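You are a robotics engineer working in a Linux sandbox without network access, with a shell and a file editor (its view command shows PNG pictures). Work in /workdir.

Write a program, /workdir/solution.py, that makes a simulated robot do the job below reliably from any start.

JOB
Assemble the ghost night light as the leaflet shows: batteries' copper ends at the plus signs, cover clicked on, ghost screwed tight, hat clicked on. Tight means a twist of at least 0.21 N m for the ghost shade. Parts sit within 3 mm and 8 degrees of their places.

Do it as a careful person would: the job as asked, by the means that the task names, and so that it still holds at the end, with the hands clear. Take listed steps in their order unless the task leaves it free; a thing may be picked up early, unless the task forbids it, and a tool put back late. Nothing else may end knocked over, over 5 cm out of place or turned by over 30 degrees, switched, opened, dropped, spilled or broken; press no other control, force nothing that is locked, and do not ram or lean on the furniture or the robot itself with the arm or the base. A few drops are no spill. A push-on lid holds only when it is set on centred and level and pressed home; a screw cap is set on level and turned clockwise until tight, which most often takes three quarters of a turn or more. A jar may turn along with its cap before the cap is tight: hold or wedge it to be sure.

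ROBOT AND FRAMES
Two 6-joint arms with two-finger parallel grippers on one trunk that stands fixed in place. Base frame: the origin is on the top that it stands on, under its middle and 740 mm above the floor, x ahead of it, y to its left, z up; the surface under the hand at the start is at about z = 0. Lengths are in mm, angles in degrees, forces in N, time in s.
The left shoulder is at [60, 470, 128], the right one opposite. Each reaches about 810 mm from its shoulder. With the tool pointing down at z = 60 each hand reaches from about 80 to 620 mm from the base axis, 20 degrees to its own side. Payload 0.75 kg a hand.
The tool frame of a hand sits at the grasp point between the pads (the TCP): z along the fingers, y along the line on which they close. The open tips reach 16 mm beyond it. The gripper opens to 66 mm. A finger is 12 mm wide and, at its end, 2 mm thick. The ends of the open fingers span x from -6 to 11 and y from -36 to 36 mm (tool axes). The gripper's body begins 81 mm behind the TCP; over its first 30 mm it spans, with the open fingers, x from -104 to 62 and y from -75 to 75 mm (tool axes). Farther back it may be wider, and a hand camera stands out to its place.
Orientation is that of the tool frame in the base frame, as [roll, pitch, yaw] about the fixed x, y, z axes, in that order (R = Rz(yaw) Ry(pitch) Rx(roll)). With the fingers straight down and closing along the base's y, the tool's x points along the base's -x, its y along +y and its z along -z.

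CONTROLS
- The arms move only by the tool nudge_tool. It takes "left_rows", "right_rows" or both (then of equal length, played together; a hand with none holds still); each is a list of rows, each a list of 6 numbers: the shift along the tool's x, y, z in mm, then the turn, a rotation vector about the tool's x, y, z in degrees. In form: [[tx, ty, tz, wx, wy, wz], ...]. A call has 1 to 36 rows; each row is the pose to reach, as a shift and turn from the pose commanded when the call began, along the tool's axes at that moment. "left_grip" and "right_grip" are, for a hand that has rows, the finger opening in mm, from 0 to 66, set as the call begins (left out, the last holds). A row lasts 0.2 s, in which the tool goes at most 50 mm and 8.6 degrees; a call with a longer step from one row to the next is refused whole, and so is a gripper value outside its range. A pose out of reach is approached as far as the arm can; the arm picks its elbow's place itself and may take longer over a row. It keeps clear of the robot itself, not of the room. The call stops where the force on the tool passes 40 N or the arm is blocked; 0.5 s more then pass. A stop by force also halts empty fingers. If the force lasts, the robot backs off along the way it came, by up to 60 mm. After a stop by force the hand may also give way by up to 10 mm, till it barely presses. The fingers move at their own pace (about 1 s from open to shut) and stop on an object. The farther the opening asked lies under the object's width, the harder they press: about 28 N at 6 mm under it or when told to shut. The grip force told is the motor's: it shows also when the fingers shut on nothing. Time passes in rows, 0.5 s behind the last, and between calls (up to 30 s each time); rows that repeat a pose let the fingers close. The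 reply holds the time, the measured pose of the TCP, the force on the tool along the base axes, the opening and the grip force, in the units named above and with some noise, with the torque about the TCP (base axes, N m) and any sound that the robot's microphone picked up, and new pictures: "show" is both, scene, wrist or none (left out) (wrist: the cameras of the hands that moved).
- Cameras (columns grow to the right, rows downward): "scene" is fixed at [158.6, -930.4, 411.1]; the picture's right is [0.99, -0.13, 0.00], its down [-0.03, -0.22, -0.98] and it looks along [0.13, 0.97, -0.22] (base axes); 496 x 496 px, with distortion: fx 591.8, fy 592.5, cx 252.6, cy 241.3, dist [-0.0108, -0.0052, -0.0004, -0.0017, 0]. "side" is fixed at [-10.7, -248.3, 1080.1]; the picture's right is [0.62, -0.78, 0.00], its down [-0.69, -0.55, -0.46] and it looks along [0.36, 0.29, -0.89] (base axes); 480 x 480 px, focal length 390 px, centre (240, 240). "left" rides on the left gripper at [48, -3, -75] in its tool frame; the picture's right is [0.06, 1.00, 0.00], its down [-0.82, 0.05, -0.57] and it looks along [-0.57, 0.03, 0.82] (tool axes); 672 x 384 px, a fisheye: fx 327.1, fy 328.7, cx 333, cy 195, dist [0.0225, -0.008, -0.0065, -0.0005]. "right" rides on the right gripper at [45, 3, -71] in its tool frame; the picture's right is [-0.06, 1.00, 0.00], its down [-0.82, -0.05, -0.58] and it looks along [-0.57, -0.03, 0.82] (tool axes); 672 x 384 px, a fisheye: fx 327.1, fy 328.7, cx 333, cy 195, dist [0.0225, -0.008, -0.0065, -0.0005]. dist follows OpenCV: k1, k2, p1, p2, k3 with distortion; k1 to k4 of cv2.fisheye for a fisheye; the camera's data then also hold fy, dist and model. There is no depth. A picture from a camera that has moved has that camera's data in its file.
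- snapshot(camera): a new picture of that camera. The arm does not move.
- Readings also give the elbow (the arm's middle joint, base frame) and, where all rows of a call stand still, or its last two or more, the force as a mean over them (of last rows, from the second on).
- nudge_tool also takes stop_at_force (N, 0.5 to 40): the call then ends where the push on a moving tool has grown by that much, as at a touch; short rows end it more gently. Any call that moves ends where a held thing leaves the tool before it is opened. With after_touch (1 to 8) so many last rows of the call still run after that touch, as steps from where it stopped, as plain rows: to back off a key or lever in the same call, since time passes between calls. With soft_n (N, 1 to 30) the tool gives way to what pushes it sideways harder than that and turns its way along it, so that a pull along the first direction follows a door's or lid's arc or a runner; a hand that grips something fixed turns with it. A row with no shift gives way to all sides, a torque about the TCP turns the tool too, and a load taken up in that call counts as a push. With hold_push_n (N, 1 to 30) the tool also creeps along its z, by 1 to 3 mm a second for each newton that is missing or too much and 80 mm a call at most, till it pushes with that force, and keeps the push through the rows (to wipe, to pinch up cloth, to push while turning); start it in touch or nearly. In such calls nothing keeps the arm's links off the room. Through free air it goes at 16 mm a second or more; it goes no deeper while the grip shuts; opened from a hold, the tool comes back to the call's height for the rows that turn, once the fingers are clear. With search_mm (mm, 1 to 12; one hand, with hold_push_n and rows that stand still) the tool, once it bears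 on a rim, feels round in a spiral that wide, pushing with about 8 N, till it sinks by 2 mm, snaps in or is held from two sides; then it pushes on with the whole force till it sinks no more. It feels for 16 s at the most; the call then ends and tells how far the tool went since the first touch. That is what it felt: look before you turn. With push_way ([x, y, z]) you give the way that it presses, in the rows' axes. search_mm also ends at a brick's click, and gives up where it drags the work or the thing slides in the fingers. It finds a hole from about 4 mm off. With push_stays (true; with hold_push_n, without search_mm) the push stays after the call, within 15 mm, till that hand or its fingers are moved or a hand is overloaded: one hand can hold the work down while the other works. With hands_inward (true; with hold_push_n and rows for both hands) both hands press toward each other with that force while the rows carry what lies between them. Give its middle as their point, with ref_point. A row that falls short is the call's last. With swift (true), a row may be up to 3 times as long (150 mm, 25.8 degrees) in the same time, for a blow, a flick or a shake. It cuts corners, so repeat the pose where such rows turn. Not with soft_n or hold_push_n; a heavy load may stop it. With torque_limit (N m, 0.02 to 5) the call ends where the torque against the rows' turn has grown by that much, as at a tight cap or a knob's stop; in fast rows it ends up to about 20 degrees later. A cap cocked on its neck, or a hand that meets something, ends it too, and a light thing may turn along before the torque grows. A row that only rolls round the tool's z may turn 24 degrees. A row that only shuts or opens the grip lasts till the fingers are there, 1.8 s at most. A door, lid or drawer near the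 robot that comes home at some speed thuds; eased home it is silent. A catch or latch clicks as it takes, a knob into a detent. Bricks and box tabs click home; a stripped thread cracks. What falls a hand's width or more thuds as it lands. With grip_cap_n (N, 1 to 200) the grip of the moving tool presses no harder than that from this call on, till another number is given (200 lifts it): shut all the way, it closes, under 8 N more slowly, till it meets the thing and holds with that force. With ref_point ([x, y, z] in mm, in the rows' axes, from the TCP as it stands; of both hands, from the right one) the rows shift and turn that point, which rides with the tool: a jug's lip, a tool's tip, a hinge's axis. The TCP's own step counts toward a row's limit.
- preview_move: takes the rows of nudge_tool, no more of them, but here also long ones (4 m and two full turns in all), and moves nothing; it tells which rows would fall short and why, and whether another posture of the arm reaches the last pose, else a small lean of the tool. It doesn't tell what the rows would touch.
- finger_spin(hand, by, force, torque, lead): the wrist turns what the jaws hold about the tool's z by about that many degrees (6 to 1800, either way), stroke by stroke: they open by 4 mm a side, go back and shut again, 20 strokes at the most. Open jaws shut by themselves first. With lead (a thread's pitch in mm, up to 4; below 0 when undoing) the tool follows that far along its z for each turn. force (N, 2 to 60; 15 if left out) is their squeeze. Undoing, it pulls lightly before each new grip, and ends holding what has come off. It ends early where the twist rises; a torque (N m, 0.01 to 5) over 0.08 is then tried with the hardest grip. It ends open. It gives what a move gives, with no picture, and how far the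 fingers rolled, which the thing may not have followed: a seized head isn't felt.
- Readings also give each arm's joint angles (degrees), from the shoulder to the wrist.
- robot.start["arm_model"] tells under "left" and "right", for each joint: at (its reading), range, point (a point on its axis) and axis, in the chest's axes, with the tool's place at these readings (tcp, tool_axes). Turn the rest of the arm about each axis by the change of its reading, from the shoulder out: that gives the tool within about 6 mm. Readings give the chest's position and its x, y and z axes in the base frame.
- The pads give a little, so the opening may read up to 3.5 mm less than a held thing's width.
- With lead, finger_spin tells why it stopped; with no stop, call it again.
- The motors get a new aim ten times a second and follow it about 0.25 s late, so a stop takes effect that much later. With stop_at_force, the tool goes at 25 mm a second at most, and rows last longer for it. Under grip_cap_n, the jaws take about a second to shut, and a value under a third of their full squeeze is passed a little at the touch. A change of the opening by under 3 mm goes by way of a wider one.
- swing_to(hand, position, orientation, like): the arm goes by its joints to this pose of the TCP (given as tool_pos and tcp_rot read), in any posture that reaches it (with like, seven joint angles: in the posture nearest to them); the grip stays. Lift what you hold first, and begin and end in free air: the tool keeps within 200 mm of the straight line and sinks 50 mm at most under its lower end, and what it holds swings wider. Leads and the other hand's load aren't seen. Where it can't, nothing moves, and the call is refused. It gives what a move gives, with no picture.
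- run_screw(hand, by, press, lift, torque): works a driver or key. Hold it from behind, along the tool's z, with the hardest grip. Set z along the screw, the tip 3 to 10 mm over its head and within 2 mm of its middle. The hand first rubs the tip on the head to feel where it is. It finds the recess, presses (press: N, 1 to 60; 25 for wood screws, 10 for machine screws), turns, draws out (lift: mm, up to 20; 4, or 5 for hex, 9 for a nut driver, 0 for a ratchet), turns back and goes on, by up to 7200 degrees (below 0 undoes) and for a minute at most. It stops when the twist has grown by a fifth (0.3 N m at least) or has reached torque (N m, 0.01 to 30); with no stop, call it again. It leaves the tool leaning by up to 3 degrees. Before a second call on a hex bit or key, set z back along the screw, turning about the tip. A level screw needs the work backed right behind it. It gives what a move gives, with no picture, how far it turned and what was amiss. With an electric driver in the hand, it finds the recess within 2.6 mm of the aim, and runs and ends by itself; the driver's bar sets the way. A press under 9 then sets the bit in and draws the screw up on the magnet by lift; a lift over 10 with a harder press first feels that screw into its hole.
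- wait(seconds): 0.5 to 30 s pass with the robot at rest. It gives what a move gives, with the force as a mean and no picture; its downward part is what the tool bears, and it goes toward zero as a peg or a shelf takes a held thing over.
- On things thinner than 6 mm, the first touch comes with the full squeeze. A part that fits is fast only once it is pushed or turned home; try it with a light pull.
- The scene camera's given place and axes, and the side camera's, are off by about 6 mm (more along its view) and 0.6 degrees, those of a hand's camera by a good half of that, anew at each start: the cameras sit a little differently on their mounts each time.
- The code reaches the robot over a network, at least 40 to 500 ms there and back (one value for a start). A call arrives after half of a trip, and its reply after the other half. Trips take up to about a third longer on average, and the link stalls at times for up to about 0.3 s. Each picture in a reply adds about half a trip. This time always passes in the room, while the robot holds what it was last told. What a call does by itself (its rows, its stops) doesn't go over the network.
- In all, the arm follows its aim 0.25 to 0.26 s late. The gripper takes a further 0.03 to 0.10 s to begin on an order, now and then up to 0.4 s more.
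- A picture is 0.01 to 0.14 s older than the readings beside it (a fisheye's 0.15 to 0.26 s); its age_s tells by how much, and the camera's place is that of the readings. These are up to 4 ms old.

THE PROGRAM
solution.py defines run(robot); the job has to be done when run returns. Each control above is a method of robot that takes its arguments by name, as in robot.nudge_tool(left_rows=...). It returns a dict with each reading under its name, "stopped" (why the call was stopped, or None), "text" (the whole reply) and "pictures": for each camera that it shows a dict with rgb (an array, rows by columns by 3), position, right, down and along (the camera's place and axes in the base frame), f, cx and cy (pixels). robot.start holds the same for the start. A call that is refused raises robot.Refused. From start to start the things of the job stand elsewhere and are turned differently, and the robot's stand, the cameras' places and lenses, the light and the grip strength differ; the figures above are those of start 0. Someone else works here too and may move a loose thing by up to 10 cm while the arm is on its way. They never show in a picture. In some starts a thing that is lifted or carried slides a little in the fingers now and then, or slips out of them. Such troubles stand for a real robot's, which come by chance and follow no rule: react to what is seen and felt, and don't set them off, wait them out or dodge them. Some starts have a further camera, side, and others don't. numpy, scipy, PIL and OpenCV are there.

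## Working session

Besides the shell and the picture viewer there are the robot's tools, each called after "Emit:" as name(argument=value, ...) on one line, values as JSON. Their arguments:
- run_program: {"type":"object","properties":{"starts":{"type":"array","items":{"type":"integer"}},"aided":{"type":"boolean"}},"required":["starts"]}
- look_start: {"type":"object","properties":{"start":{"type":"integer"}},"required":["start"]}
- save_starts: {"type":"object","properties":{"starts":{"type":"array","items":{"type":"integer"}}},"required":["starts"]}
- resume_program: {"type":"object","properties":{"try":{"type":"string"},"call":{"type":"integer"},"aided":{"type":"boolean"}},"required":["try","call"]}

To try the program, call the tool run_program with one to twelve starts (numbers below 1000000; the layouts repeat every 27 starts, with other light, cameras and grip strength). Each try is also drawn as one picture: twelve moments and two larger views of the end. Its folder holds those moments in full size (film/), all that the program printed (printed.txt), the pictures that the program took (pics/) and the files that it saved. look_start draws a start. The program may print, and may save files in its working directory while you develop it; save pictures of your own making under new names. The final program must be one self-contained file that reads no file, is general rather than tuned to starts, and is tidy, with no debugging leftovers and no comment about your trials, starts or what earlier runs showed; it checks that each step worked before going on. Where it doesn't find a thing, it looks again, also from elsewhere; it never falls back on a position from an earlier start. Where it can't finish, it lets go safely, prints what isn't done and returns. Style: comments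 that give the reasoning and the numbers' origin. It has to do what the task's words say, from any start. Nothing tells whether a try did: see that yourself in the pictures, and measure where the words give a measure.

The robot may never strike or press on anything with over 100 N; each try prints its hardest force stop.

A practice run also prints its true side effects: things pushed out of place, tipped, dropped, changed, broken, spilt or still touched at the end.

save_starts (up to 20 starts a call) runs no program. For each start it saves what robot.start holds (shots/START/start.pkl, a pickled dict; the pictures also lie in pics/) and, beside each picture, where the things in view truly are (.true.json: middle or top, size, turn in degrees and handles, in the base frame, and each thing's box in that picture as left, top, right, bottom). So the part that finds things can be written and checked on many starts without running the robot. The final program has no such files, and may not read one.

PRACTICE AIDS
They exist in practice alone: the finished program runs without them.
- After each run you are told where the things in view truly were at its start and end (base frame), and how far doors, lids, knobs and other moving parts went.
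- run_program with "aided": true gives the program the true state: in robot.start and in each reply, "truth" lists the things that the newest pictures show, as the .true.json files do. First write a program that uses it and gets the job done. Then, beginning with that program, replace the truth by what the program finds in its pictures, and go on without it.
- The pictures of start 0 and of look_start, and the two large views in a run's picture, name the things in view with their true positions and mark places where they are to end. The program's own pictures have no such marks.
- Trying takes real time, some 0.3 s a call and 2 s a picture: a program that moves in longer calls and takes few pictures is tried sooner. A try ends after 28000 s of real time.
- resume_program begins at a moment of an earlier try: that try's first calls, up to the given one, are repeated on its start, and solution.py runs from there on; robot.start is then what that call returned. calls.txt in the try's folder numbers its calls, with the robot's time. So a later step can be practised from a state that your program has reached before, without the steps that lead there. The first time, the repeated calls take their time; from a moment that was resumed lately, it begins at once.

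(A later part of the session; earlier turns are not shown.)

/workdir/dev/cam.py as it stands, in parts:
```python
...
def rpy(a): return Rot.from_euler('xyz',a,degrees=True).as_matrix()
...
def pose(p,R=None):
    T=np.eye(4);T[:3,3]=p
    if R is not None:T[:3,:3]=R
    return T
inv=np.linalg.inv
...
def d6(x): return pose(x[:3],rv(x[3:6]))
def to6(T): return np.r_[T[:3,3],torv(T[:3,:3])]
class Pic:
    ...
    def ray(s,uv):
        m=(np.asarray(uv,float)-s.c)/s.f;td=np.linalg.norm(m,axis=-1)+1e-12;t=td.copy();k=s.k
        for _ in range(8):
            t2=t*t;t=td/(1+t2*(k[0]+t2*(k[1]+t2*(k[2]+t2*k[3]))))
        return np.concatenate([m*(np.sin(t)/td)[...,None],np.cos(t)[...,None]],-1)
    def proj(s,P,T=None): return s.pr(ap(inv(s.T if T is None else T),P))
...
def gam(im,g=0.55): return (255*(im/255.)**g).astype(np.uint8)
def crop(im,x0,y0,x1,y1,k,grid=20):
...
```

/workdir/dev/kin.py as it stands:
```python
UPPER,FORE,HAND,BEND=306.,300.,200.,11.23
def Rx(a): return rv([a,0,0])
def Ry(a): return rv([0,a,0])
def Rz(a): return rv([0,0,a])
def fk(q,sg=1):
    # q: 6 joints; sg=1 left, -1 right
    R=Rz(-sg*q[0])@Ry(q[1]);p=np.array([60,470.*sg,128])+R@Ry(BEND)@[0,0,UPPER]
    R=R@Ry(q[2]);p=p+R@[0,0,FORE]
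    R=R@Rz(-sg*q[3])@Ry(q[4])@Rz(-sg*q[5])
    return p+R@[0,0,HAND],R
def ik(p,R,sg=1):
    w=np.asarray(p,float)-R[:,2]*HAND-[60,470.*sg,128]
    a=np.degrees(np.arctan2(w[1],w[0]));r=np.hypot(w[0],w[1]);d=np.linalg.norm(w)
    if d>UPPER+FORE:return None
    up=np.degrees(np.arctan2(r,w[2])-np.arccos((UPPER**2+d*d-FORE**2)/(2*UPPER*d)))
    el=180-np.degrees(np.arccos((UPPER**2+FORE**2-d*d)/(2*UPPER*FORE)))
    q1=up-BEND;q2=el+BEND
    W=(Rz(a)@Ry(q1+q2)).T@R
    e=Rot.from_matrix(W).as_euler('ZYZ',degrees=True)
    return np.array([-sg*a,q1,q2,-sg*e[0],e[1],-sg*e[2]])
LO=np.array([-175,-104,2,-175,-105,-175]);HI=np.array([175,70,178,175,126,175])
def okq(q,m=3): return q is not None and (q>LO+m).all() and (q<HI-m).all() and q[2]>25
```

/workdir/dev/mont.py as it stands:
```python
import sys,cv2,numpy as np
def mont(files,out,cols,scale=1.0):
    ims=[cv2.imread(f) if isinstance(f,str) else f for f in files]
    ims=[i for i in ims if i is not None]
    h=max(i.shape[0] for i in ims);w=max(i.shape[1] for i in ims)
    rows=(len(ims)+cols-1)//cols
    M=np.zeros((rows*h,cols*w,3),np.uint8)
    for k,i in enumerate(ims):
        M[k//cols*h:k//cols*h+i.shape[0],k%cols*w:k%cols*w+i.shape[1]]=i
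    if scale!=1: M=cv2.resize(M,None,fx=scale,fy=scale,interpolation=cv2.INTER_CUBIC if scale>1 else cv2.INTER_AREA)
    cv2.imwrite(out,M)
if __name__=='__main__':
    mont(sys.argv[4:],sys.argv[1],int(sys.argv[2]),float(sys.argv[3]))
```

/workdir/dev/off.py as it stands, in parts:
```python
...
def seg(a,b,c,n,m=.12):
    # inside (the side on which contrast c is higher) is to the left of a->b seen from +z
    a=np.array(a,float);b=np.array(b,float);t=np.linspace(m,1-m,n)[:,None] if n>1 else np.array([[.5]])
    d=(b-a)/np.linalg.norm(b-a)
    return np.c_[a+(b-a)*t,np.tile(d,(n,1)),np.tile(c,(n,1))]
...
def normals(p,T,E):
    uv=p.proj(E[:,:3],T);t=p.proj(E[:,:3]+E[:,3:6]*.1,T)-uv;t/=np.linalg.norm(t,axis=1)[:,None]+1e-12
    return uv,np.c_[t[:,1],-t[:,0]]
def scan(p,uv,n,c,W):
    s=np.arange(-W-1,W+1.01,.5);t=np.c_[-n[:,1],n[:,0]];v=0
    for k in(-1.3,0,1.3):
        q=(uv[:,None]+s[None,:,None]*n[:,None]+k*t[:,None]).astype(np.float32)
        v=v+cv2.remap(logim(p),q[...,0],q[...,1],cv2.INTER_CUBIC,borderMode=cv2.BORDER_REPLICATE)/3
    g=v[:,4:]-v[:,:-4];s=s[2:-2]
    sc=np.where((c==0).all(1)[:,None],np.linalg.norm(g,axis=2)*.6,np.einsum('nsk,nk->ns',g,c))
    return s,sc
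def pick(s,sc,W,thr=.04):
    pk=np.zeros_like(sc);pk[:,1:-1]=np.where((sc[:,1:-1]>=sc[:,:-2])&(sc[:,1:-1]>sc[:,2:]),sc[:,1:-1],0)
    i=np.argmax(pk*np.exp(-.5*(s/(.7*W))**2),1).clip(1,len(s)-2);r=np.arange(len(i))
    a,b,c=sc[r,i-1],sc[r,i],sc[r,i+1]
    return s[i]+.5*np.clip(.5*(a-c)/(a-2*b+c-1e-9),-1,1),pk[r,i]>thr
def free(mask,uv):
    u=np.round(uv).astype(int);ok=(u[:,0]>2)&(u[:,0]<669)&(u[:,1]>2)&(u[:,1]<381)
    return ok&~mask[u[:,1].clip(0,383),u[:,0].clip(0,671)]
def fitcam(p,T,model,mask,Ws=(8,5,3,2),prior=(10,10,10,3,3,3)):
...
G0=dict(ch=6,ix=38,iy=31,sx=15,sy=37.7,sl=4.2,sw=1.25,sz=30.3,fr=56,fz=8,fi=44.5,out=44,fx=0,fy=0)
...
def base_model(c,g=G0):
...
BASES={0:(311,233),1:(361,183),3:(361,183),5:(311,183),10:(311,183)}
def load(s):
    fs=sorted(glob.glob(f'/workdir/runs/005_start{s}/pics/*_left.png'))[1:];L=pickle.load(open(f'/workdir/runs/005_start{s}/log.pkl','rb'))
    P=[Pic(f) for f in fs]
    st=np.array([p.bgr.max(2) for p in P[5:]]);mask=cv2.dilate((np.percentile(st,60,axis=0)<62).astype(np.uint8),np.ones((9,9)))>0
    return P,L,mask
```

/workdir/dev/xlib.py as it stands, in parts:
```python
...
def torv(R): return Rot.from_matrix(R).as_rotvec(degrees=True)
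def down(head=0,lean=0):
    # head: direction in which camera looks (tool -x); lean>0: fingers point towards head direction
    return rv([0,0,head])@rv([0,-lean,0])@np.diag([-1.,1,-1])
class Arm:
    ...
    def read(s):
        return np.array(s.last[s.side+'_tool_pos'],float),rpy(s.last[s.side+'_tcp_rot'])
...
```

View /tmp/m.png

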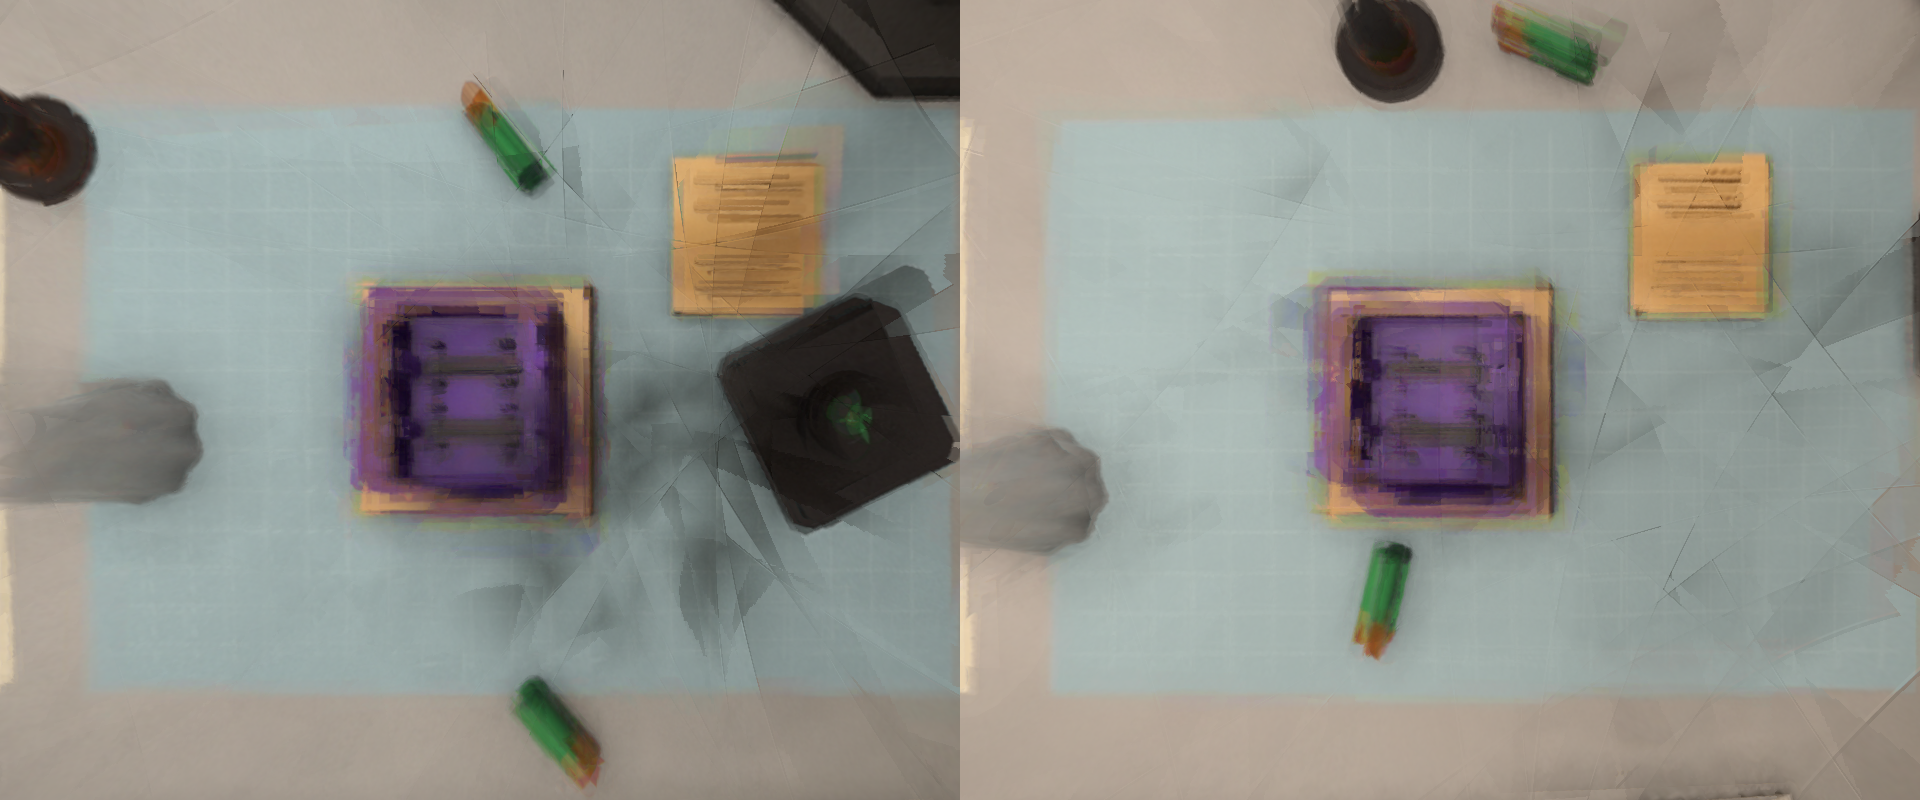

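```bash
cd /workdir; cat > /tmp/a.py <<'E'
from off import *
out=pickle.load(open('dev/cal1.pkl','rb'))
g=dict(G0,fr=57,fz=10,mx0=-145,mx1=145,my0=-195,my1=235)
keys=['ch','ix','iy','sx','sy','sl','sw','sz','fr','fz','fx','fy','mx0','mx1','my0','my1']
D=[]
for s in out:
    P,L,mask=load(s)
    for p,(f,T,o,l) in zip(P[5:],out[s]): D.append([s,p,T,mask,l,None])
for it in range(4):
    n=len(keys)+4;H=np.zeros((n,n));b=np.zeros(n);qs=[];rs=[]
    for d in D:
        s,p,T,mask,l,_=d
        T,o=fitcam(p,T,lambda c:base_model(c,g),mask,Ws=(8,5,3) if it<2 else (3,2));d[2]=T;qs.append(o['q']);del p.L
        ok=o['ok']
        def r(x):
            gg=dict(g)
            for k,v in zip(keys,x[6:]):gg[k]+=v
            E,_=base_model(T[:3,3],gg) if x[6:-4].any() or not x.any() else (E0,0)
            uv=p.proj(E[ok,:3],T@d6(x));uv=p.c+(uv-p.c)*(1+x[-4:-2]/327)+x[-2:]
            return ((uv-o['m'][ok])*o['n'][ok]).sum(1)
        E0,_=base_model(T[:3,3],g);r0=r(np.zeros(6+n));J=np.array([(r(e*.01)-r0)/.01 for e in np.eye(6+n)]).T
        w=1/(1+(r0/.5)**2);A=J.T@(J*w[:,None]);a=J.T@(w*r0);K=A[6:,:6]@inv(A[:6,:6]);d[5]=(A[:6,:6],o['q'])
        H+=A[6:,6:]-K@A[:6,6:];b+=a[6:]-K@a[:6];rs.append(np.median(np.abs(r0)))
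    print('with intrinsics',-np.linalg.solve(H,b)[-4:])
    dx=-np.linalg.solve(H[:-4,:-4],b[:-4])*1.3
    for k,v in zip(keys,dx):g[k]+=v
    print(np.mean(qs),np.mean(rs),{k:round(float(v),2) for k,v in g.items()})
pickle.dump([(d[0],d[1].file,d[2],d[4],d[5]) for d in D],open('dev/cal2.pkl','wb'))
E
time ./py /tmp/a.py
```

```text
with intrinsics [0.61 0.37 0.32 0.84]
0.8311049947153545 0.2954933676949488 {'ch': 6.09, 'ix': 37.92, 'iy': 31.04, 'sx': 15.03, 'sy': 37.6, 'sl': 4.16, 'sw': 1.56, 'sz': 30.69, 'fr': 57.01, 'fz': 12.58, 'fi': 44.5, 'out': 44.0, 'fx': 0.01, 'fy': -0.03, 'mx0': -145.65, 'mx1': 145.95, 'my0': -196.24, 'my1': 236.13}
with intrinsics [0.4  0.15 0.35 0.64]
0.8926895890730668 0.17992310762527958 {'ch': 6.17, 'ix': 37.91, 'iy': 31.04, 'sx': 15.04, 'sy': 37.59, 'sl': 4.16, 'sw': 1.56, 'sz': 30.68, 'fr': 56.99, 'fz': 12.41, 'fi': 44.5, 'out': 44.0, 'fx': 0.01, 'fy': -0.02, 'mx0': -145.69, 'mx1': 146.0, 'my0': -196.29, 'my1': 236.23}
with intrinsics [0.4  0.16 0.35 0.65]
0.8908022691566108 0.1656687486395848 {'ch': 6.18, 'ix': 37.91, 'iy': 31.05, 'sx': 15.04, 'sy': 37.59, 'sl': 4.16, 'sw': 1.56, 'sz': 30.68, 'fr': 57.0, 'fz': 12.38, 'fi': 44.5, 'out': 44.0, 'fx': 0.01, 'fy': -0.02, 'mx0': -145.69, 'mx1': 146.01, 'my0': -196.31, 'my1': 236.25}
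with intrinsics [0.39 0.16 0.34 0.65]
0.8908987001322742 0.16511946555869178 {'ch': 6.18, 'ix': 37.91, 'iy': 31.05, 'sx': 15.04, 'sy': 37.59, 'sl': 4.16, 'sw': 1.56, 'sz': 30.68, 'fr': 57.0, 'fz': 12.37, 'fi': 44.5, 'out': 44.0, 'fx': 0.01, 'fy': -0.02, 'mx0': -145.69, 'mx1': 146.01, 'my0': -196.31, 'my1': 236.26}
real	0m43.764s
user	0m43.553s
sys	0m0.172s
```

```bash
cd /workdir; cat > /tmp/a.py <<'E'
from off import *
D=pickle.load(open('dev/cal2.pkl','rb'))
def levers(q):
    # gravity levers per joint
    R1=Rz(-q[0])@Ry(q[1]);u=R1@Ry(BEND)@[0,0,1.];R2=R1@Ry(q[2]);f=R2[:,2];R3=R2@Rz(-q[3]);R4=R3@Ry(q[4]);h=R4[:,2];g=np.array([0,0,-1.])
    return np.cross(u,g)@R1[:,1],np.cross(f,g)@R1[:,1],np.cross(h,g)@R1[:,1],np.cross(h,g)@-f,np.cross(h,g)@R3[:,1]
for s,B in BASES.items():
    d=[x for x in D if x[0]==s]
    Q=np.array([ik(x[3]['r']['left_tool_pos'],rpy(x[3]['r']['left_tcp_rot'])) for x in d]);dQ=np.sign(np.diff(Q,axis=0,prepend=Q[:1]))
    Tt=[pose([*B,0])@x[2] for x in d];M0=inv(pose(*fk(Q[0])))@Pic(d[0][1]).T
    LV=np.array([levers(q) for q in Q]);good=[i for i in range(len(d)) if d[i][4][1]>.75 and i>0]
    e=np.array([to6(inv(pose(*fk(Q[i])))@Tt[i]@inv(M0)) for i in good]);print('start',s,len(good),'raw mean',e.mean(0),'std',e.std(0))
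    for name,use in (('offs',[]),('+flex',[0]),('+flex+back',[0,1]),('+flex+geo',[0,2]),('+flex+scale',[0,3]),('all',[0,1,2,3])):
        sig=np.r_[[3]*6,[4]*3,[.5]*3,[3 if 0 in use else 1e-4]*5,[1 if 1 in use else 1e-4]*6,np.array([5,5,5,1,1,5,5])*(1 if 2 in use else 1e-4),[2 if 3 in use else 1e-4]*6]
        def err(x):
            o=[]
            for i in good:
                a=LV[i];k=x[12:17];q=Q[i]+x[:6]+[0,k[0]*a[0]+k[1]*(a[1]+.25*a[2]),k[2]*(a[1]+.25*a[2]),k[3]*a[3],k[4]*a[4],0]+x[17:23]*dQ[i]+x[30:36]*(Q[i]-Q.mean(0))/100
                p,R=fk(q);R1=Rz(-q[0])@Ry(q[1]);p=p+R1@(Ry(BEND)[:,2]*x[28]+Ry(q[2])[:,2]*x[29])
                T=pose([60,470,128])@d6(np.r_[x[23:28],0])@pose(p-[60,470,128],R)@d6(x[6:12])
                o.append(to6(inv(T)@Tt[i]@inv(M0)))
            return np.array(o)
        r=least_squares(lambda y:np.r_[(err(y*sig)/[.5,.5,.5,.15,.15,.15]).ravel(),y],np.zeros(len(sig)),loss='soft_l1',max_nfev=8);x=r.x*sig
        print('  ',name,'rms',err(x).std(0),'off',x[:6],'mnt',x[6:12],*[x[a:b] for k,(a,b) in enumerate(((12,17),(17,23),(23,30),(30,36))) if k in use])
E
time ./py /tmp/a.py
```

```text
start 0 35 raw mean [-6.81  2.58  3.83 -0.45  0.02 -1.09] std [0.73 1.37 0.81 0.55 0.73 0.21]
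   offs rms [0.49 0.65 0.56 0.11 0.12 0.08] off [ 0.56 -0.15  0.2  -0.85 -0.61  1.7 ] mnt [-5.66  2.32  3.78  0.07  0.17 -0.05]
   +flex rms [0.77 0.65 0.51 0.13 0.15 0.1 ] off [ 0.73 -0.01  0.44 -0.82 -0.76  1.86] mnt [-6.42  2.45  2.98  0.07  0.15 -0.05] [-0.01 -0.13 -0.1   0.05 -0.28]
   +flex+back rms [0.49 0.55 0.51 0.12 0.13 0.09] off [ 0.65  0.05  0.47 -0.83 -0.74  1.79] mnt [-6.19  2.5   3.2   0.06  0.16 -0.05] [-0.07 -0.17 -0.18  0.07 -0.29] [ 0.03 -0.   -0.02 -0.02 -0.02 -0.01]
   +flex+geo rms [0.45 0.59 0.44 0.08 0.11 0.07] off [ 0.35 -0.07  0.05 -0.82 -0.46  1.5 ] mnt [-6.44  3.04  1.57  0.06  0.14 -0.04] [-0.07 -0.08 -0.2  -0.06 -0.12] [-1.09 -0.47 -1.19  0.17  0.1  -1.96 -0.81]
   +flex+scale rms [0.49 0.63 0.54 0.13 0.13 0.08] off [ 0.67  0.02  0.51 -0.83 -0.76  1.81] mnt [-6.23  2.65  2.98  0.06  0.17 -0.05] [-0.24 -0.14 -0.11  0.13  0.07] [-0.26 -0.06 -0.49 -0.04  0.16 -0.09]
   all rms [0.52 0.41 0.26 0.09 0.1  0.09] off [ 0.33  0.08  0.06 -0.91 -0.19  1.48] mnt [-6.41  2.61  6.1   0.06  0.13 -0.04] [ 0.05 -0.29 -0.8   0.05  0.64] [-0.07 -0.06 -0.07 -0.03 -0.01 -0.05] [-3.58 -0.2   1.42  0.36  0.44 -0.75 -0.44] [ 0.11  0.15  0.8   0.17  0.67 -0.05]
start 1 34 raw mean [ 1.64 -1.   -0.95 -0.1  -0.14  1.96] std [1.61 1.58 0.93 0.58 0.71 0.18]
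   offs rms [0.73 0.56 0.55 0.18 0.14 0.09] off [ 0.64 -0.13  0.21 -0.78 -0.69 -1.22] mnt [ 2.07 -0.32 -1.08  0.21  0.2   0.03]
   +flex rms [0.69 0.5  0.5  0.2  0.15 0.09] off [ 0.64 -0.08  0.09 -0.78 -0.67 -1.22] mnt [ 2.12 -0.32 -0.92  0.21  0.21  0.03] [ 0.09 -0.09  0.09  0.28 -0.13]
   +flex+back rms [0.68 0.44 0.49 0.19 0.16 0.09] off [ 0.65 -0.13  0.07 -0.78 -0.63 -1.22] mnt [ 2.16 -0.27 -0.75  0.21  0.21  0.03] [ 0.01 -0.01  0.09  0.3  -0.12] [ 0.04  0.03 -0.    0.02 -0.01 -0.04]
   +flex+geo rms [0.38 0.33 0.37 0.09 0.12 0.08] off [ 0.28  0.08 -0.1  -0.53 -0.59 -1.59] mnt [ 2.07 -0.15 -0.6   0.18  0.15  0.04] [-0.03  0.08 -0.05  0.13 -0.09] [-1.99 -0.19  0.08  0.15 -0.21  0.23 -0.23]
   +flex+scale rms [0.7  0.42 0.49 0.19 0.14 0.1 ] off [ 0.65 -0.1   0.03 -0.77 -0.59 -1.22] mnt [ 2.08 -0.31 -0.49  0.21  0.21  0.03] [ 0.12 -0.08  0.08  0.14 -0.23] [ 0.48  0.01  0.04 -0.05 -0.2  -0.02]
   all rms [0.56 0.36 0.39 0.14 0.17 0.08] off [ 0.46 -0.05 -0.07 -0.55 -0.41 -1.42] mnt [ 1.75 -0.15 -0.09  0.09  0.07  0.04] [ 0.06  0.01 -0.05  0.03 -0.11] [ 0.03  0.02 -0.02  0.01 -0.02 -0.03] [-0.8   0.   -0.03  0.1  -0.12 -0.02 -0.17] [ 0.19  0.01  0.09 -0.01 -0.02 -0.01]
start 3 36 raw mean [ 1.77 -0.48 -2.33  0.29 -0.47  0.8 ] std [0.73 0.58 0.5  0.55 0.49 0.15]
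   offs rms [0.66 0.55 0.63 0.09 0.13 0.09] off [-0.19 -0.48  0.21  0.64 -0.29 -1.  ] mnt [ 1.47 -0.03 -0.22  0.09 -0.05  0.03]
   +flex rms [0.44 0.45 0.51 0.09 0.13 0.09] off [-0.11 -0.26  0.54  0.5  -0.51 -0.91] mnt [ 1.88 -0.08 -1.66  0.26 -0.1   0.03] [ 0.02 -0.14 -0.18  0.22  0.03]
   +flex+back rms [0.46 0.41 0.49 0.1  0.13 0.08] off [-0.11 -0.18  0.5   0.5  -0.51 -0.91] mnt [ 1.87 -0.1  -1.63  0.25 -0.1   0.03] [ 0.01 -0.22 -0.13  0.26  0.12] [ 0.01 -0.03 -0.05  0.02  0.   -0.03]
   +flex+geo rms [0.33 0.32 0.39 0.07 0.1  0.09] off [-0.22 -0.07  0.03  0.46 -0.49 -1.02] mnt [ 1.67  0.08 -0.86  0.21 -0.1   0.03] [-0.12 -0.12 -0.03  0.12  0.09] [-2.26  0.63  1.18  0.05  0.19  0.09  0.21]
   +flex+scale rms [0.4  0.38 0.49 0.1  0.12 0.09] off [-0.11 -0.3   0.31  0.49 -0.36 -0.92] mnt [ 1.74 -0.06 -0.69  0.27 -0.11  0.03] [ 0.25 -0.23 -0.09  0.22 -0.15] [ 0.34 -0.37 -0.07  0.05 -0.46  0.01]
   all rms [0.39 0.3  0.37 0.07 0.09 0.08] off [-0.25 -0.18  0.01  0.48 -0.43 -1.05] mnt [ 1.54  0.14 -0.65  0.22 -0.11  0.03] [ 0.06 -0.15 -0.    0.1   0.07] [-0.02 -0.04 -0.05 -0.01  0.01 -0.02] [-1.94  0.07  1.02  0.07  0.18  0.01 -0.08] [ 0.17 -0.05  0.18 -0.01 -0.13  0.01]
start 5 36 raw mean [ 0.36 -3.49  3.31 -0.35 -0.86  1.95] std [4.25 2.91 1.45 1.33 0.73 0.09]
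   offs rms [1.39 1.23 1.26 0.34 0.16 0.16] off [ 0.85 -0.46  0.98 -0.3  -2.05 -0.99] mnt [ 0.98 -1.02  1.19 -0.1  -0.08  0.03]
   +flex rms [1.38 1.27 0.97 0.33 0.21 0.15] off [ 0.73 -0.32  0.68 -0.23 -2.03 -1.08] mnt [ 1.32 -1.26  1.73 -0.24 -0.07  0.03] [ 0.39 -0.36  0.31  0.38 -0.02]
   +flex+back rms [1.18 1.01 0.89 0.33 0.23 0.18] off [ 0.77 -0.26  1.52 -0.19 -1.55 -1.16] mnt [ 1.03 -1.31  4.13 -0.43 -0.08  0.03] [ 0.27 -0.47 -0.93  0.87  0.61] [ 0.11  0.02 -0.06  0.08 -0.04  0.01]
   +flex+geo rms [0.55 0.59 0.51 0.11 0.09 0.08] off [ 0.24  0.08  0.1   0.2  -1.7  -1.71] mnt [ 0.98 -1.02  0.76 -0.22 -0.02  0.05] [ 0.1   0.02 -0.15  0.09  0.1 ] [-3.19  0.37 -0.99  0.34 -0.5  -1.55 -1.04]
   +flex+scale rms [1.22 1.01 0.94 0.33 0.2  0.22] off [ 0.75 -0.27  0.69 -0.26 -2.09 -1.12] mnt [ 1.16 -1.38  1.6  -0.18 -0.07  0.03] [ 0.09 -0.33  0.38  0.2   0.09] [ 0.5   0.05 -0.51 -0.05 -0.    0.16]
   all rms [0.48 0.53 0.5  0.11 0.09 0.1 ] off [ 0.24  0.04  0.11  0.21 -1.6  -1.68] mnt [ 0.85 -1.09  1.01 -0.21 -0.02  0.05] [ 0.06 -0.03 -0.15  0.08  0.04] [ 0.02  0.    0.    0.03 -0.05  0.02] [-2.9   0.19 -1.16  0.35 -0.49 -1.65 -1.02] [ 0.36  0.01 -0.11 -0.02 -0.04  0.  ]
start 10 34 raw mean [ 2.5  -7.32  1.45  1.74  0.19 -3.35] std [5.77 4.32 1.29 2.39 3.1  0.72]
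   offs rms [1.49 1.01 1.65 0.09 0.11 0.1 ] off [-0.73 -1.62  1.53  3.59 -2.33  2.02] mnt [ 0.42 -5.28  4.72  0.04 -0.28 -0.05]
   +flex rms [1.67 1.31 0.64 0.17 0.21 0.14] off [-0.57 -0.72  0.87  3.42 -2.76  1.73] mnt [ 1.05 -3.52  1.57  0.07 -0.12 -0.05] [ 0.65 -0.74  0.69  0.07 -0.12]
   +flex+back rms [1.23 1.02 0.61 0.14 0.21 0.15] off [-0.67 -0.8   1.07  3.58 -2.74  2.11] mnt [ 0.56 -4.99  2.57  0.06 -0.19 -0.06] [ 0.56 -0.84  0.69  0.36 -0.39] [ 0.06 -0.04 -0.11  0.02 -0.06 -0.02]
   +flex+geo rms [0.73 0.79 0.46 0.08 0.14 0.09] off [-1.02 -0.4   0.27  3.47 -2.11  1.77] mnt [ 0.42 -5.73  1.39  0.04 -0.2  -0.05] [ 0.14 -0.24  0.03  0.09 -0.38] [-4.36  0.22 -1.29 -0.09  0.05 -2.34 -1.98]
   +flex+scale rms [1.54 1.21 0.63 0.17 0.22 0.22] off [-0.58 -0.69  0.9   3.43 -2.79  1.76] mnt [ 1.05 -3.54  1.57  0.07 -0.11 -0.05] [ 0.41 -0.72  0.72  0.04 -0.08] [ 0.09  0.16 -0.25 -0.06  0.08  0.23]
   all rms [1.15 0.99 0.48 0.21 0.18 0.09] off [-0.74 -0.5   0.45  3.38 -2.43  2.04] mnt [ 0.92 -2.7   0.96  0.04 -0.07 -0.06] [ 0.29 -0.57  0.33 -0.1   0.04] [ 0.01  0.02 -0.    0.01 -0.03 -0.01] [-1.91 -0.07 -1.33 -0.12  0.04 -1.53 -1.03] [ 0.03  0.12 -0.05 -0.02  0.02 -0.01]
real	0m49.381s
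user	0m49.283s
sys	0m0.068s
```

```bash
cd /workdir; cat > /tmp/a.py <<'E'
from off import *
P,L,mask=load(3)
med=np.percentile(np.array([p.bgr for p in P[5:]]),70,axis=0).astype(np.uint8)
mont([crop(gam(med,.5),0,110,672,384,2.8),crop(gam(P[2].bgr,.5),0,110,672,384,2.8)],'/tmp/m.png',1)
print([l['r']['left_grip_width'] for l in L[:6]])
E
./py /tmp/a.py
```

```text
[65.9, 44.9, 30.0, 14.9, 0.0, 65.9]
```

View /tmp/m.png

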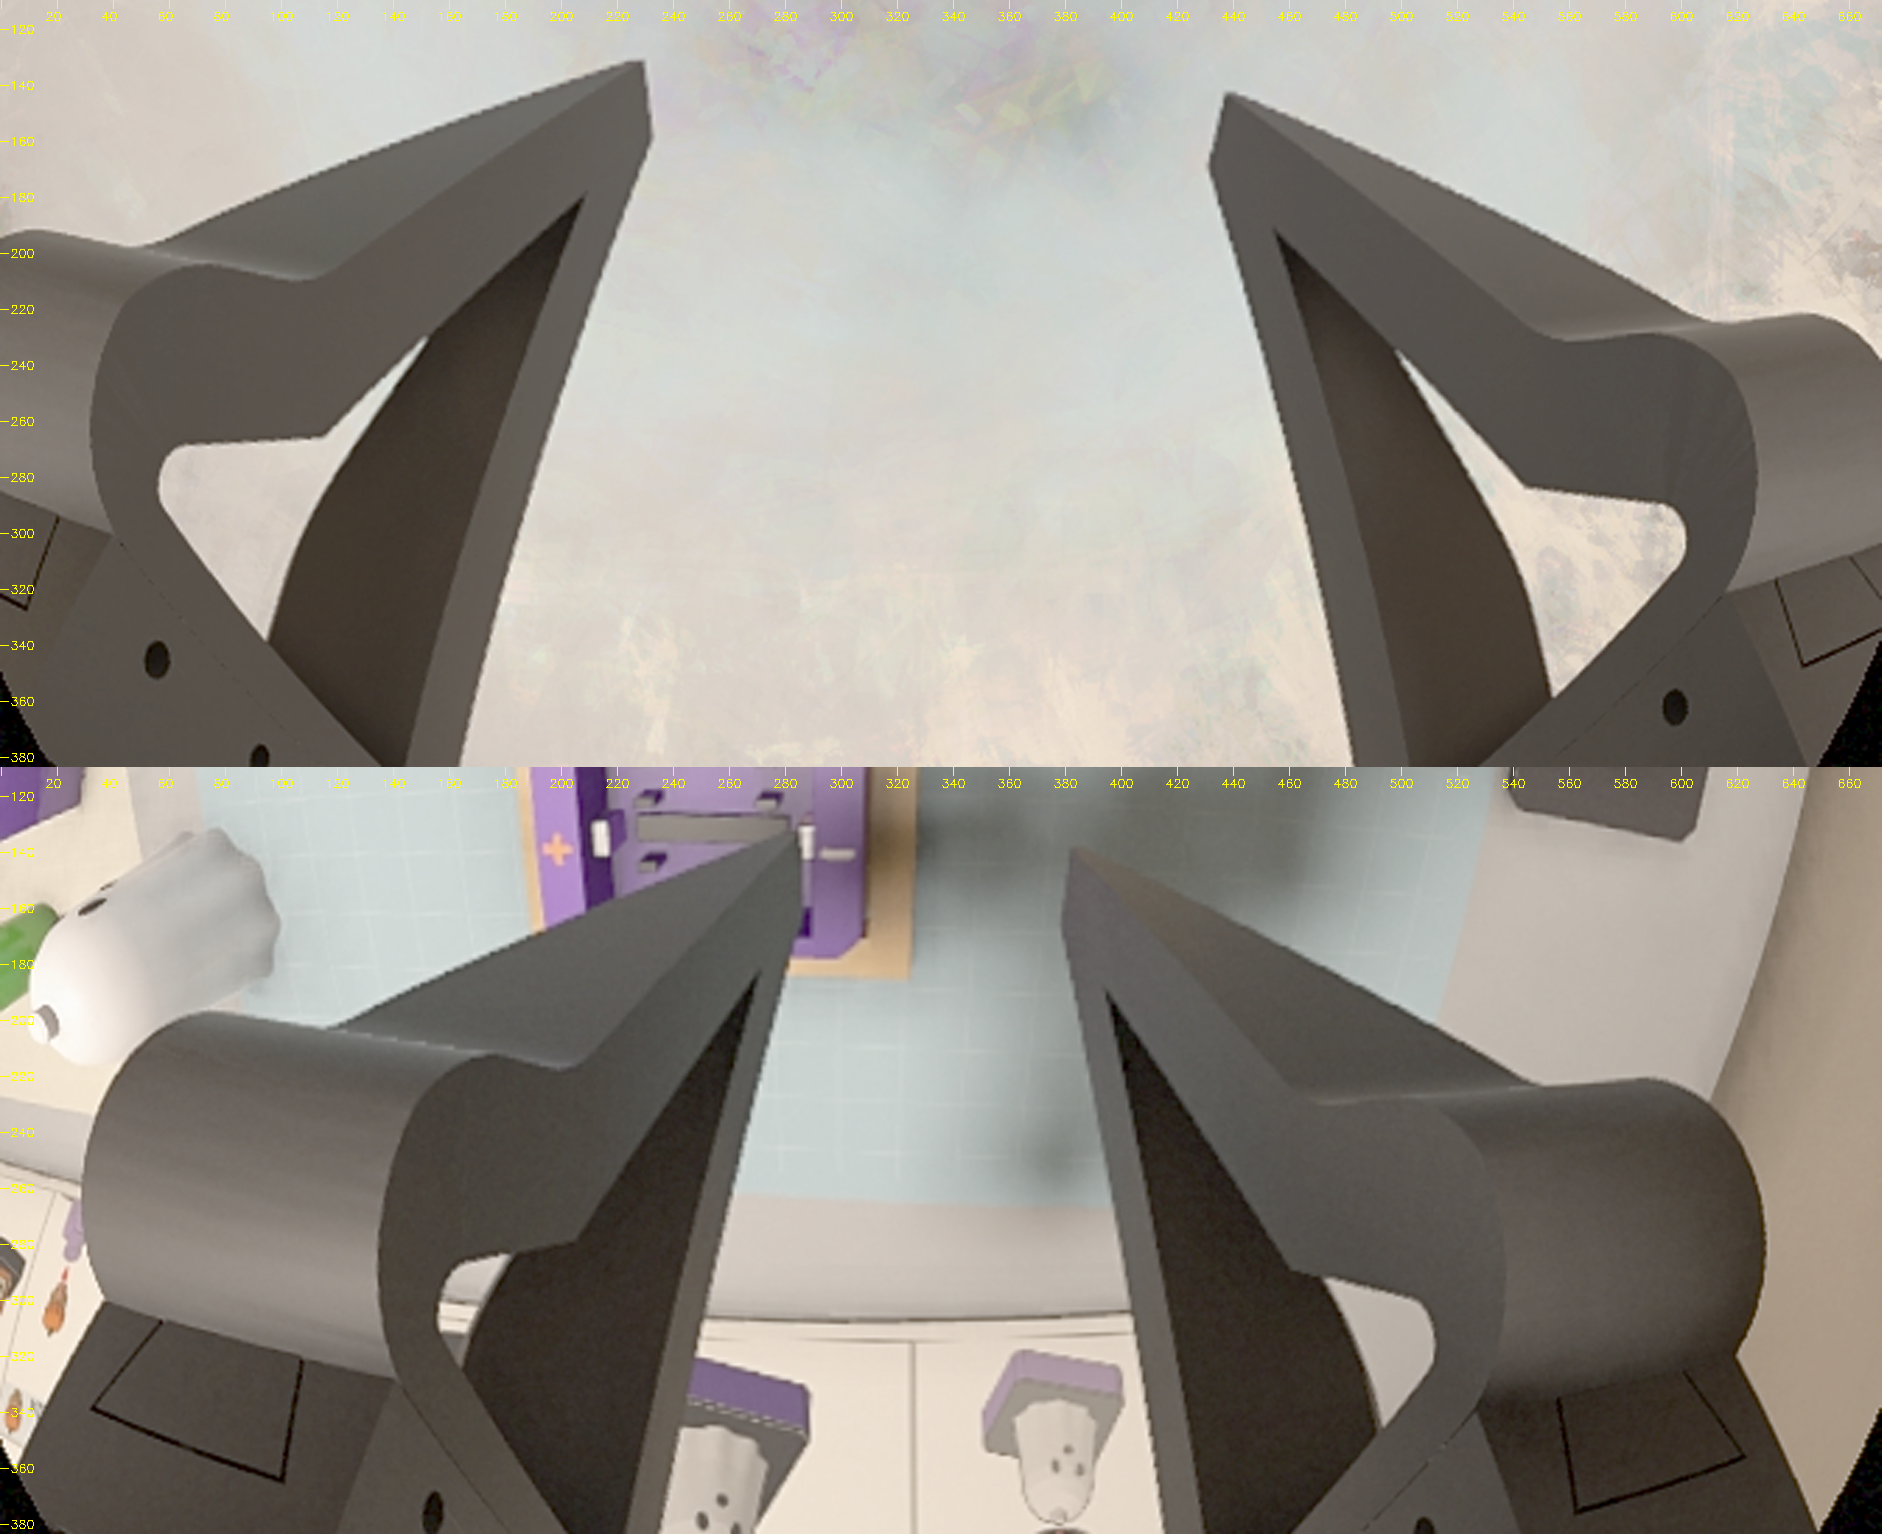

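```bash
cd /workdir; cat > /tmp/a.py <<'E'
from off import *
P,L,mask=load(3);p=P[0];r=L[0]['r'];M0=inv(pose(r['left_tool_pos'],rpy(r['left_tcp_rot'])))@p.T
M=d6([1.65,0.08,-0.8,0.21,-0.1,0.03])@M0
F={'tipfront':[(643,61),(1227,93),(797,833),(1071,848)],'tipback':[(653,137),(1209,167),(802,912),(1061,925)],'apex':[(584,196),(1275,227),(758,970),(1105,987)],
'kink':[(326,436),(1524,486),(578,1240),(1292,1269)],'hole':[(157,660),(1675,707),(433,1510),(1424,1535)],'outer':[(140,247),(1705,319),(328,1029),(1545,1085)],'inner':[(310,279),(1560,340),(570,1068),(1310,1103)],'k2':[(110,533),(1728,592),(392,1378),(1478,1406)]}
for k,v in F.items():
    uv=(np.array(v,float)-[[0,0],[0,0],[0,767],[0,767]])/2.8-.5+[0,110]
    f=lambda x:(p.proj([[x[0],sg*(w/2+x[1]),x[2]] for sg,w in((-1,66),(1,66),(-1,30),(1,30))],M)-uv).ravel()
    r=least_squares(f,[0,0,0.]);print(k,r.x,np.abs(r.fun).max())
def ony(u,y,low=0):
    d=M[:3,:3]@p.ray((np.array(u,float)-[0,767*low])/2.8-.5+[0,110]);return M[:3,3]+d*(y-M[1,3])/d[1]
print('back edge',[ony(u,-33) for u in((600,280),(530,500),(461,760))],[ony(u,33) for u in((1352,760),)])
print('knuckle',[ony(u,-15,1) for u in((570,1068),(490,1054),(420,1095),(385,1190),(378,1280),(392,1378))])
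for y in (34,35,36):print('knuckle out',y,[ony(u,-y,1) for u in((200,1010),(130,1060),(84,1180),(104,1301))])
E
./py /tmp/a.py
```

```text
tipfront [ 8.13  0.13 15.99] 0.8217644711510275
tipback [-1.4  -0.15 15.42] 1.2422272737488242
apex [ 2.01  1.83 -2.28] 1.1079679797030906
kink [ 10.08   5.79 -43.39] 2.5295532219581673
hole [ 11.83   7.67 -61.92] 1.9628909588037118
outer [ 19.17  23.54 -36.94] 3.066253154816309
inner [ 19.74   5.17 -39.62] 2.356164229072533
k2 [ 18.91   7.77 -59.06] 1.7172038803619216
back edge [array([ -5.95, -33.  ,  -5.81]), array([-10.1 , -33.  , -30.84]), array([-13.32, -33.  , -53.64])] [array([-12.59,  33.  , -51.36])]
knuckle [array([ 28.62, -15.  , -50.15]), array([ 33.47, -15.  , -55.49]), array([ 35.28, -15.  , -59.55]), array([ 34.55, -15.  , -62.33]), array([ 33.1 , -15.  , -64.02]), array([ 30.71, -15.  , -65.38])]
knuckle out 34 [array([ 29.74, -34.  , -49.67]), array([ 30.76, -34.  , -54.6 ]), array([ 28.81, -34.  , -59.67]), array([ 24.46, -34.  , -62.21])]
knuckle out 35 [array([ 29.09, -35.  , -48.84]), array([ 30.14, -35.  , -53.93]), array([ 28.13, -35.  , -59.16]), array([ 23.64, -35.  , -61.78])]
knuckle out 36 [array([ 28.44, -36.  , -48.02]), array([ 29.52, -36.  , -53.26]), array([ 27.45, -36.  , -58.65]), array([ 22.82, -36.  , -61.36])]
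```

```bash
cd /workdir; cat > /tmp/a.py <<'E'
from off import *
MN={0:[-6.44,3.04,1.57,0.06,0.14,-0.04],1:[2.07,-0.15,-0.6,0.18,0.15,0.04],3:[1.67,0.08,-0.86,0.21,-0.1,0.03],5:[0.98,-1.02,0.76,-0.22,-0.02,0.05],10:[0.42,-5.73,1.39,0.04,-0.2,-0.05]}
g=np.array([[-1.4,0,15.6],[8.1,0,16],[8.1,1.5,16],[19.2,23.5,-37],[-13,0,-52.]])
def fing(g,w):
    o=[]
    for sg in(-1,1):
        A,B,C,D,E=[np.array([v[0],sg*(w/2+v[1]),v[2]]) for v in g]
        for a,b,n in((E,A,24),(A,B,5),(C,D,20)):
            o.append(seg(*((a,b) if sg>0 else (b,a)),-np.array(BRIGHT),n,.2 if n==5 else .06))
    return np.vstack(o)
V=[];X={}
for s in MN:
    P,L,mask=load(s);r=L[0]['r'];M0=inv(pose(r['left_tool_pos'],rpy(r['left_tcp_rot'])))@P[0].T;X[s]=np.array(MN[s])
    for i in(0,1,2,3,8,12): V.append((s,P[i],M0,L[i]['r']['left_grip_width']))
S=list(MN);nomask=np.zeros((384,672),bool)
for W in(12,8,5,3,2):
    obs=[]
    for s,p,M0,w in V:
        E=fing(g,w);uv,n=normals(p,d6(X[s])@M0,E);d,ok=pick(*scan(p,uv,n,E[:,6:9],W),W,.15);ok&=free(nomask,uv);obs.append((uv+d[:,None]*n,n,ok))
    def f(x):
        gg=x[:15].reshape(5,3);XX=dict(zip(S,x[15:].reshape(-1,6)))
        o=[((p.proj(fing(gg,w)[ok,:3],d6(XX[s])@M0)-m[ok])*n[ok]).sum(1) for (s,p,M0,w),(m,n,ok) in zip(V,obs)]
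        return np.concatenate(o+[(XX[s]-MN[s])/[.5,.5,1,.1,.1,.1]*.2 for s in S]+[(gg-g).ravel()*.02,[(gg[2,2]-16)*3,(gg[3,2]+37)*3,(gg[4,2]+52)*3,(gg[1,0]-8.1)*3]])
    r=least_squares(f,np.r_[g.ravel(),np.concatenate([X[s] for s in S])],loss='soft_l1',f_scale=.4,max_nfev=12)
    g=r.x[:15].reshape(5,3);X=dict(zip(S,r.x[15:].reshape(-1,6)));print(W,np.mean([o[2].mean() for o in obs]),np.median(np.abs(r.fun)),np.percentile(np.abs(r.fun),90))
print(g)
for s in S:print(s,X[s],X[s]-MN[s])
E
time ./py /tmp/a.py
```

```text
12 0.1486394557823129 2.0065454317621088 6.722828144979312
8 0.14285714285714288 1.7354820613691375 5.5987882571280405
5 0.11836734693877551 1.10812409767205 3.9688465921421616
3 0.09183673469387754 0.6248643375618104 2.372000066818061
2 0.0717687074829932 0.4081451633809715 1.5614241328418645
[[ -5.12  -2.3   14.79]
 [  8.1   -2.07  17.68]
 [  8.52   2.96  16.  ]
 [ 22.5   16.05 -37.  ]
 [-12.05  -0.58 -52.  ]]
0 [-7.86  2.75 10.65  2.53  1.39 -0.26] [-1.42 -0.29  9.08  2.47  1.25 -0.22]
1 [ 2.69  1.48 -5.68  0.37 -2.57  2.06] [ 0.62  1.63 -5.08  0.19 -2.72  2.02]
3 [ 0.8   0.27  0.69 -1.72  0.14 -2.55] [-0.87  0.19  1.55 -1.93  0.24 -2.58]
5 [ 1.67 -1.44 -4.77 -2.6  -0.92 -3.35] [ 0.69 -0.42 -5.53 -2.38 -0.9  -3.4 ]
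10 [ 0.77 -4.44  1.52  0.16 -0.16 -0.66] [ 0.35  1.29  0.13  0.12  0.04 -0.61]
real	0m24.774s
user	0m24.116s
sys	0m0.322s
```

```bash
cd /workdir; sed -i 's/(a,b) if sg>0 else/(a,b) if sg<0 else/' /tmp/a.py; time ./py /tmp/a.py; cp /tmp/a.py dev/fingerfit.py
```

```text
12 0.8714285714285716 0.5255200409137444 3.835545339557323
8 0.8663265306122451 0.15378351767829285 0.556000881130513
5 0.8544217687074831 0.12429909212818288 0.3732049426303765
3 0.8534013605442178 0.11436156071593714 0.35901434548829225
2 0.848639455782313 0.11221798643902746 0.3565938300485897
[[ -1.01  -0.09  13.82]
 [  8.1   -0.19  13.46]
 [  7.96   1.61  16.  ]
 [ 18.72  24.14 -37.  ]
 [-25.42   6.77 -52.  ]]
0 [-6.15  2.36  3.37 -0.03  0.11 -0.08] [ 0.29 -0.68  1.8  -0.09 -0.03 -0.04]
1 [ 2.4  -0.31 -2.28 -0.01  0.32 -0.15] [ 0.33 -0.16 -1.68 -0.19  0.17 -0.19]
3 [ 2.18 -0.23 -2.76  0.02 -0.21  0.13] [ 0.51 -0.31 -1.9  -0.19 -0.11  0.1 ]
5 [ 0.25 -0.8   1.28 -0.53 -0.01 -0.24] [-0.73  0.22  0.52 -0.31  0.01 -0.29]
10 [-0.08 -4.55  3.04 -0.2  -0.21  0.05] [-0.5   1.18  1.65 -0.24 -0.01  0.1 ]
real	0m29.245s
user	0m28.955s
sys	0m0.237s
```

```bash
cd /workdir; cat > dev/x3.py <<'E'
def run(robot):
    A=Arm(robot,'left');out=open('out.txt','w')
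    np.set_printoptions(precision=2)
    P=np.array([340,200,150.]);R=down(-45)
    rad=np.array([280,-270,0.]);rad/=np.linalg.norm(rad);tan=np.cross([0,0,1],rad);B=np.array([rad,tan,[0,0,1]])
    def rep(tag):
        q,Q=A.read();print(tag,'t%.1f'%A.last['time'],'cmd',B@(A.p-P),'at',B@(q-P),'dq',ik(q,Q)-ik(A.p,A.R),'F',np.round(B@A.last['left_ft_force']),file=out)
    def go(d,tag='',**k): A.go(P+np.array(d)@B,R,verbose=False,**k);rep(tag)
    def dither(amp,seq):
        q=ik(A.p,A.R);rows=[]
        for s in seq:
            p,Q=fk(q+np.array(amp)*s);rows.append(list(map(float,np.r_[A.R.T@(p-A.p),torv(A.R.T@Q)])))
        A.last=robot.nudge_tool(left_rows=rows);rep('dither')
    go([0,0,40]);go([0,0,0])
    for t in (1,2,3,4,5,4,3,2,1,0,-1): go([0,t,0],'tan')
    for w in (2,10,30): A.last=robot.wait(seconds=w);rep('wait')
    for z in (-3,-6,-9,-12,-9,-6,-3,0,3,6,9,12): go([0,0,z],'z')
    for d in ([0,40,0],[0,-40,0],[40,0,-20],[-40,0,30]):
        A.go(P+np.array(d)@B,R,verbose=False);go([0,0,0],'from')
        dither([.7,2,1,.8,1.2,1],[(-1)**k*(1-k/16) for k in range(17)])
    out.close()
E
cat dev/xlib.py dev/kin.py dev/x3.py > solution.py
```

```text
(no output)
```

Emit:
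run_program(starts=[10,12])

```text
start 10: the program ran to its end; ended at 102 s after 40 calls; force stops 0; side effects: none; picture: runs/006_start10/film.png
truly, at the start (base frame, mm): green battery middle [187.0, 131.0, 7.0], turned 36.0 degrees; green battery middle [264.0, 7.0, 7.0], turned 119.0 degrees; bulb cover middle [326.0, 381.0, 11.0], turned 29.0 degrees; ghost shade middle [372.0, 30.0, 48.0], turned 146.0 degrees; witch hat middle [189.0, 9.0, 23.0], turned -74.0 degrees; potion stand middle [316.0, -297.0, 10.0], turned -90.0 degrees; eyeball stopper middle [211.0, -359.0, 25.0], turned -90.0 degrees; leaflet middle [595.0, -297.0, 133.0], turned -90.0 degrees; pumpkin stopper middle [211.0, -315.0, 26.0], turned -90.0 degrees; night light base middle [311.0, 183.0, 15.0], turned -90.0 degrees; oval potion bottle middle [211.0, -212.0, 35.0], turned -110.0 degrees; round potion bottle middle [366.0, -132.0, 35.0], turned -70.0 degrees; leaflet middle [604.0, 286.0, 133.0], turned -84.0 degrees; six-sided potion bottle middle [211.0, -137.0, 35.0], turned -75.0 degrees; square potion bottle middle [291.0, -92.0, 35.0], turned -115.0 degrees
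truly, at the end (base frame, mm): green battery middle [187.0, 131.0, 7.0], turned 36.0 degrees; green battery middle [264.0, 7.0, 7.0], turned 119.0 degrees; bulb cover middle [326.0, 381.0, 11.0], turned 29.0 degrees; ghost shade middle [372.0, 30.0, 48.0], turned 146.0 degrees; witch hat middle [189.0, 9.0, 23.0], turned -74.0 degrees; night light base middle [311.0, 183.0, 15.0], turned -90.0 degrees; potion stand middle [316.0, -297.0, 10.0], turned -90.0 degrees; eyeball stopper middle [211.0, -359.0, 25.0], turned -90.0 degrees; leaflet middle [604.0, 286.0, 133.0], turned -84.0 degrees; leaflet middle [595.0, -297.0, 133.0], turned -90.0 degrees; pumpkin stopper middle [211.0, -315.0, 26.0], turned -90.0 degrees; square potion bottle middle [291.0, -92.0, 35.0], turned -115.0 degrees; round potion bottle middle [366.0, -132.0, 35.0], turned -70.0 degrees; oval potion bottle middle [211.0, -212.0, 35.0], turned -110.0 degrees; six-sided potion bottle middle [211.0, -137.0, 35.0], turned -75.0 degrees

start 12: the program ran to its end; ended at 108 s after 40 calls; force stops 0; side effects: none; picture: runs/006_start12/film.png
truly, at the start (base frame, mm): green battery middle [239.0, 31.0, 7.0], turned -166.0 degrees; green battery middle [246.0, 113.0, 7.0], turned -125.0 degrees; bulb cover middle [441.0, 382.0, 11.0], turned -129.0 degrees; ghost shade middle [512.0, 90.0, 48.0], turned 16.0 degrees; witch hat middle [410.0, 47.0, 23.0], turned 91.0 degrees; night light base middle [361.0, 183.0, 15.0], turned -90.0 degrees; eyeball stopper middle [261.0, -360.0, 25.0], turned -90.0 degrees; pumpkin stopper middle [261.0, -315.0, 26.0], turned -90.0 degrees; potion stand middle [366.0, -297.0, 10.0], turned -90.0 degrees; leaflet middle [670.0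, 212.0, 133.0], turned -88.0 degrees; leaflet middle [645.0, -297.0, 133.0], turned -90.0 degrees; square potion bottle middle [341.0, -92.0, 35.0], turned -115.0 degrees
truly, at the end (base frame, mm): green battery middle [239.0, 31.0, 7.0], turned -166.0 degrees; green battery middle [246.0, 113.0, 7.0], turned -125.0 degrees; bulb cover middle [441.0, 382.0, 11.0], turned -129.0 degrees; ghost shade middle [512.0, 90.0, 48.0], turned 16.0 degrees; witch hat middle [410.0, 47.0, 23.0], turned 91.0 degrees; night light base middle [361.0, 183.0, 15.0], turned -90.0 degrees; square potion bottle middle [341.0, -92.0, 35.0], turned -115.0 degrees; leaflet middle [670.0, 212.0, 133.0], turned -88.0 degrees; eyeball stopper middle [261.0, -360.0, 25.0], turned -90.0 degrees; round potion bottle middle [416.0, -132.0, 35.0], turned -70.0 degrees; six-sided potion bottle middle [261.0, -137.0, 35.0], turned -75.0 degrees; pumpkin stopper middle [261.0, -315.0, 26.0], turned -90.0 degrees; potion stand middle [366.0, -297.0, 10.0], turned -90.0 degrees; leaflet middle [645.0, -297.0, 133.0], turned -90.0 degrees; oval potion bottle middle [261.0, -212.0, 35.0], turned -110.0 degrees
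```

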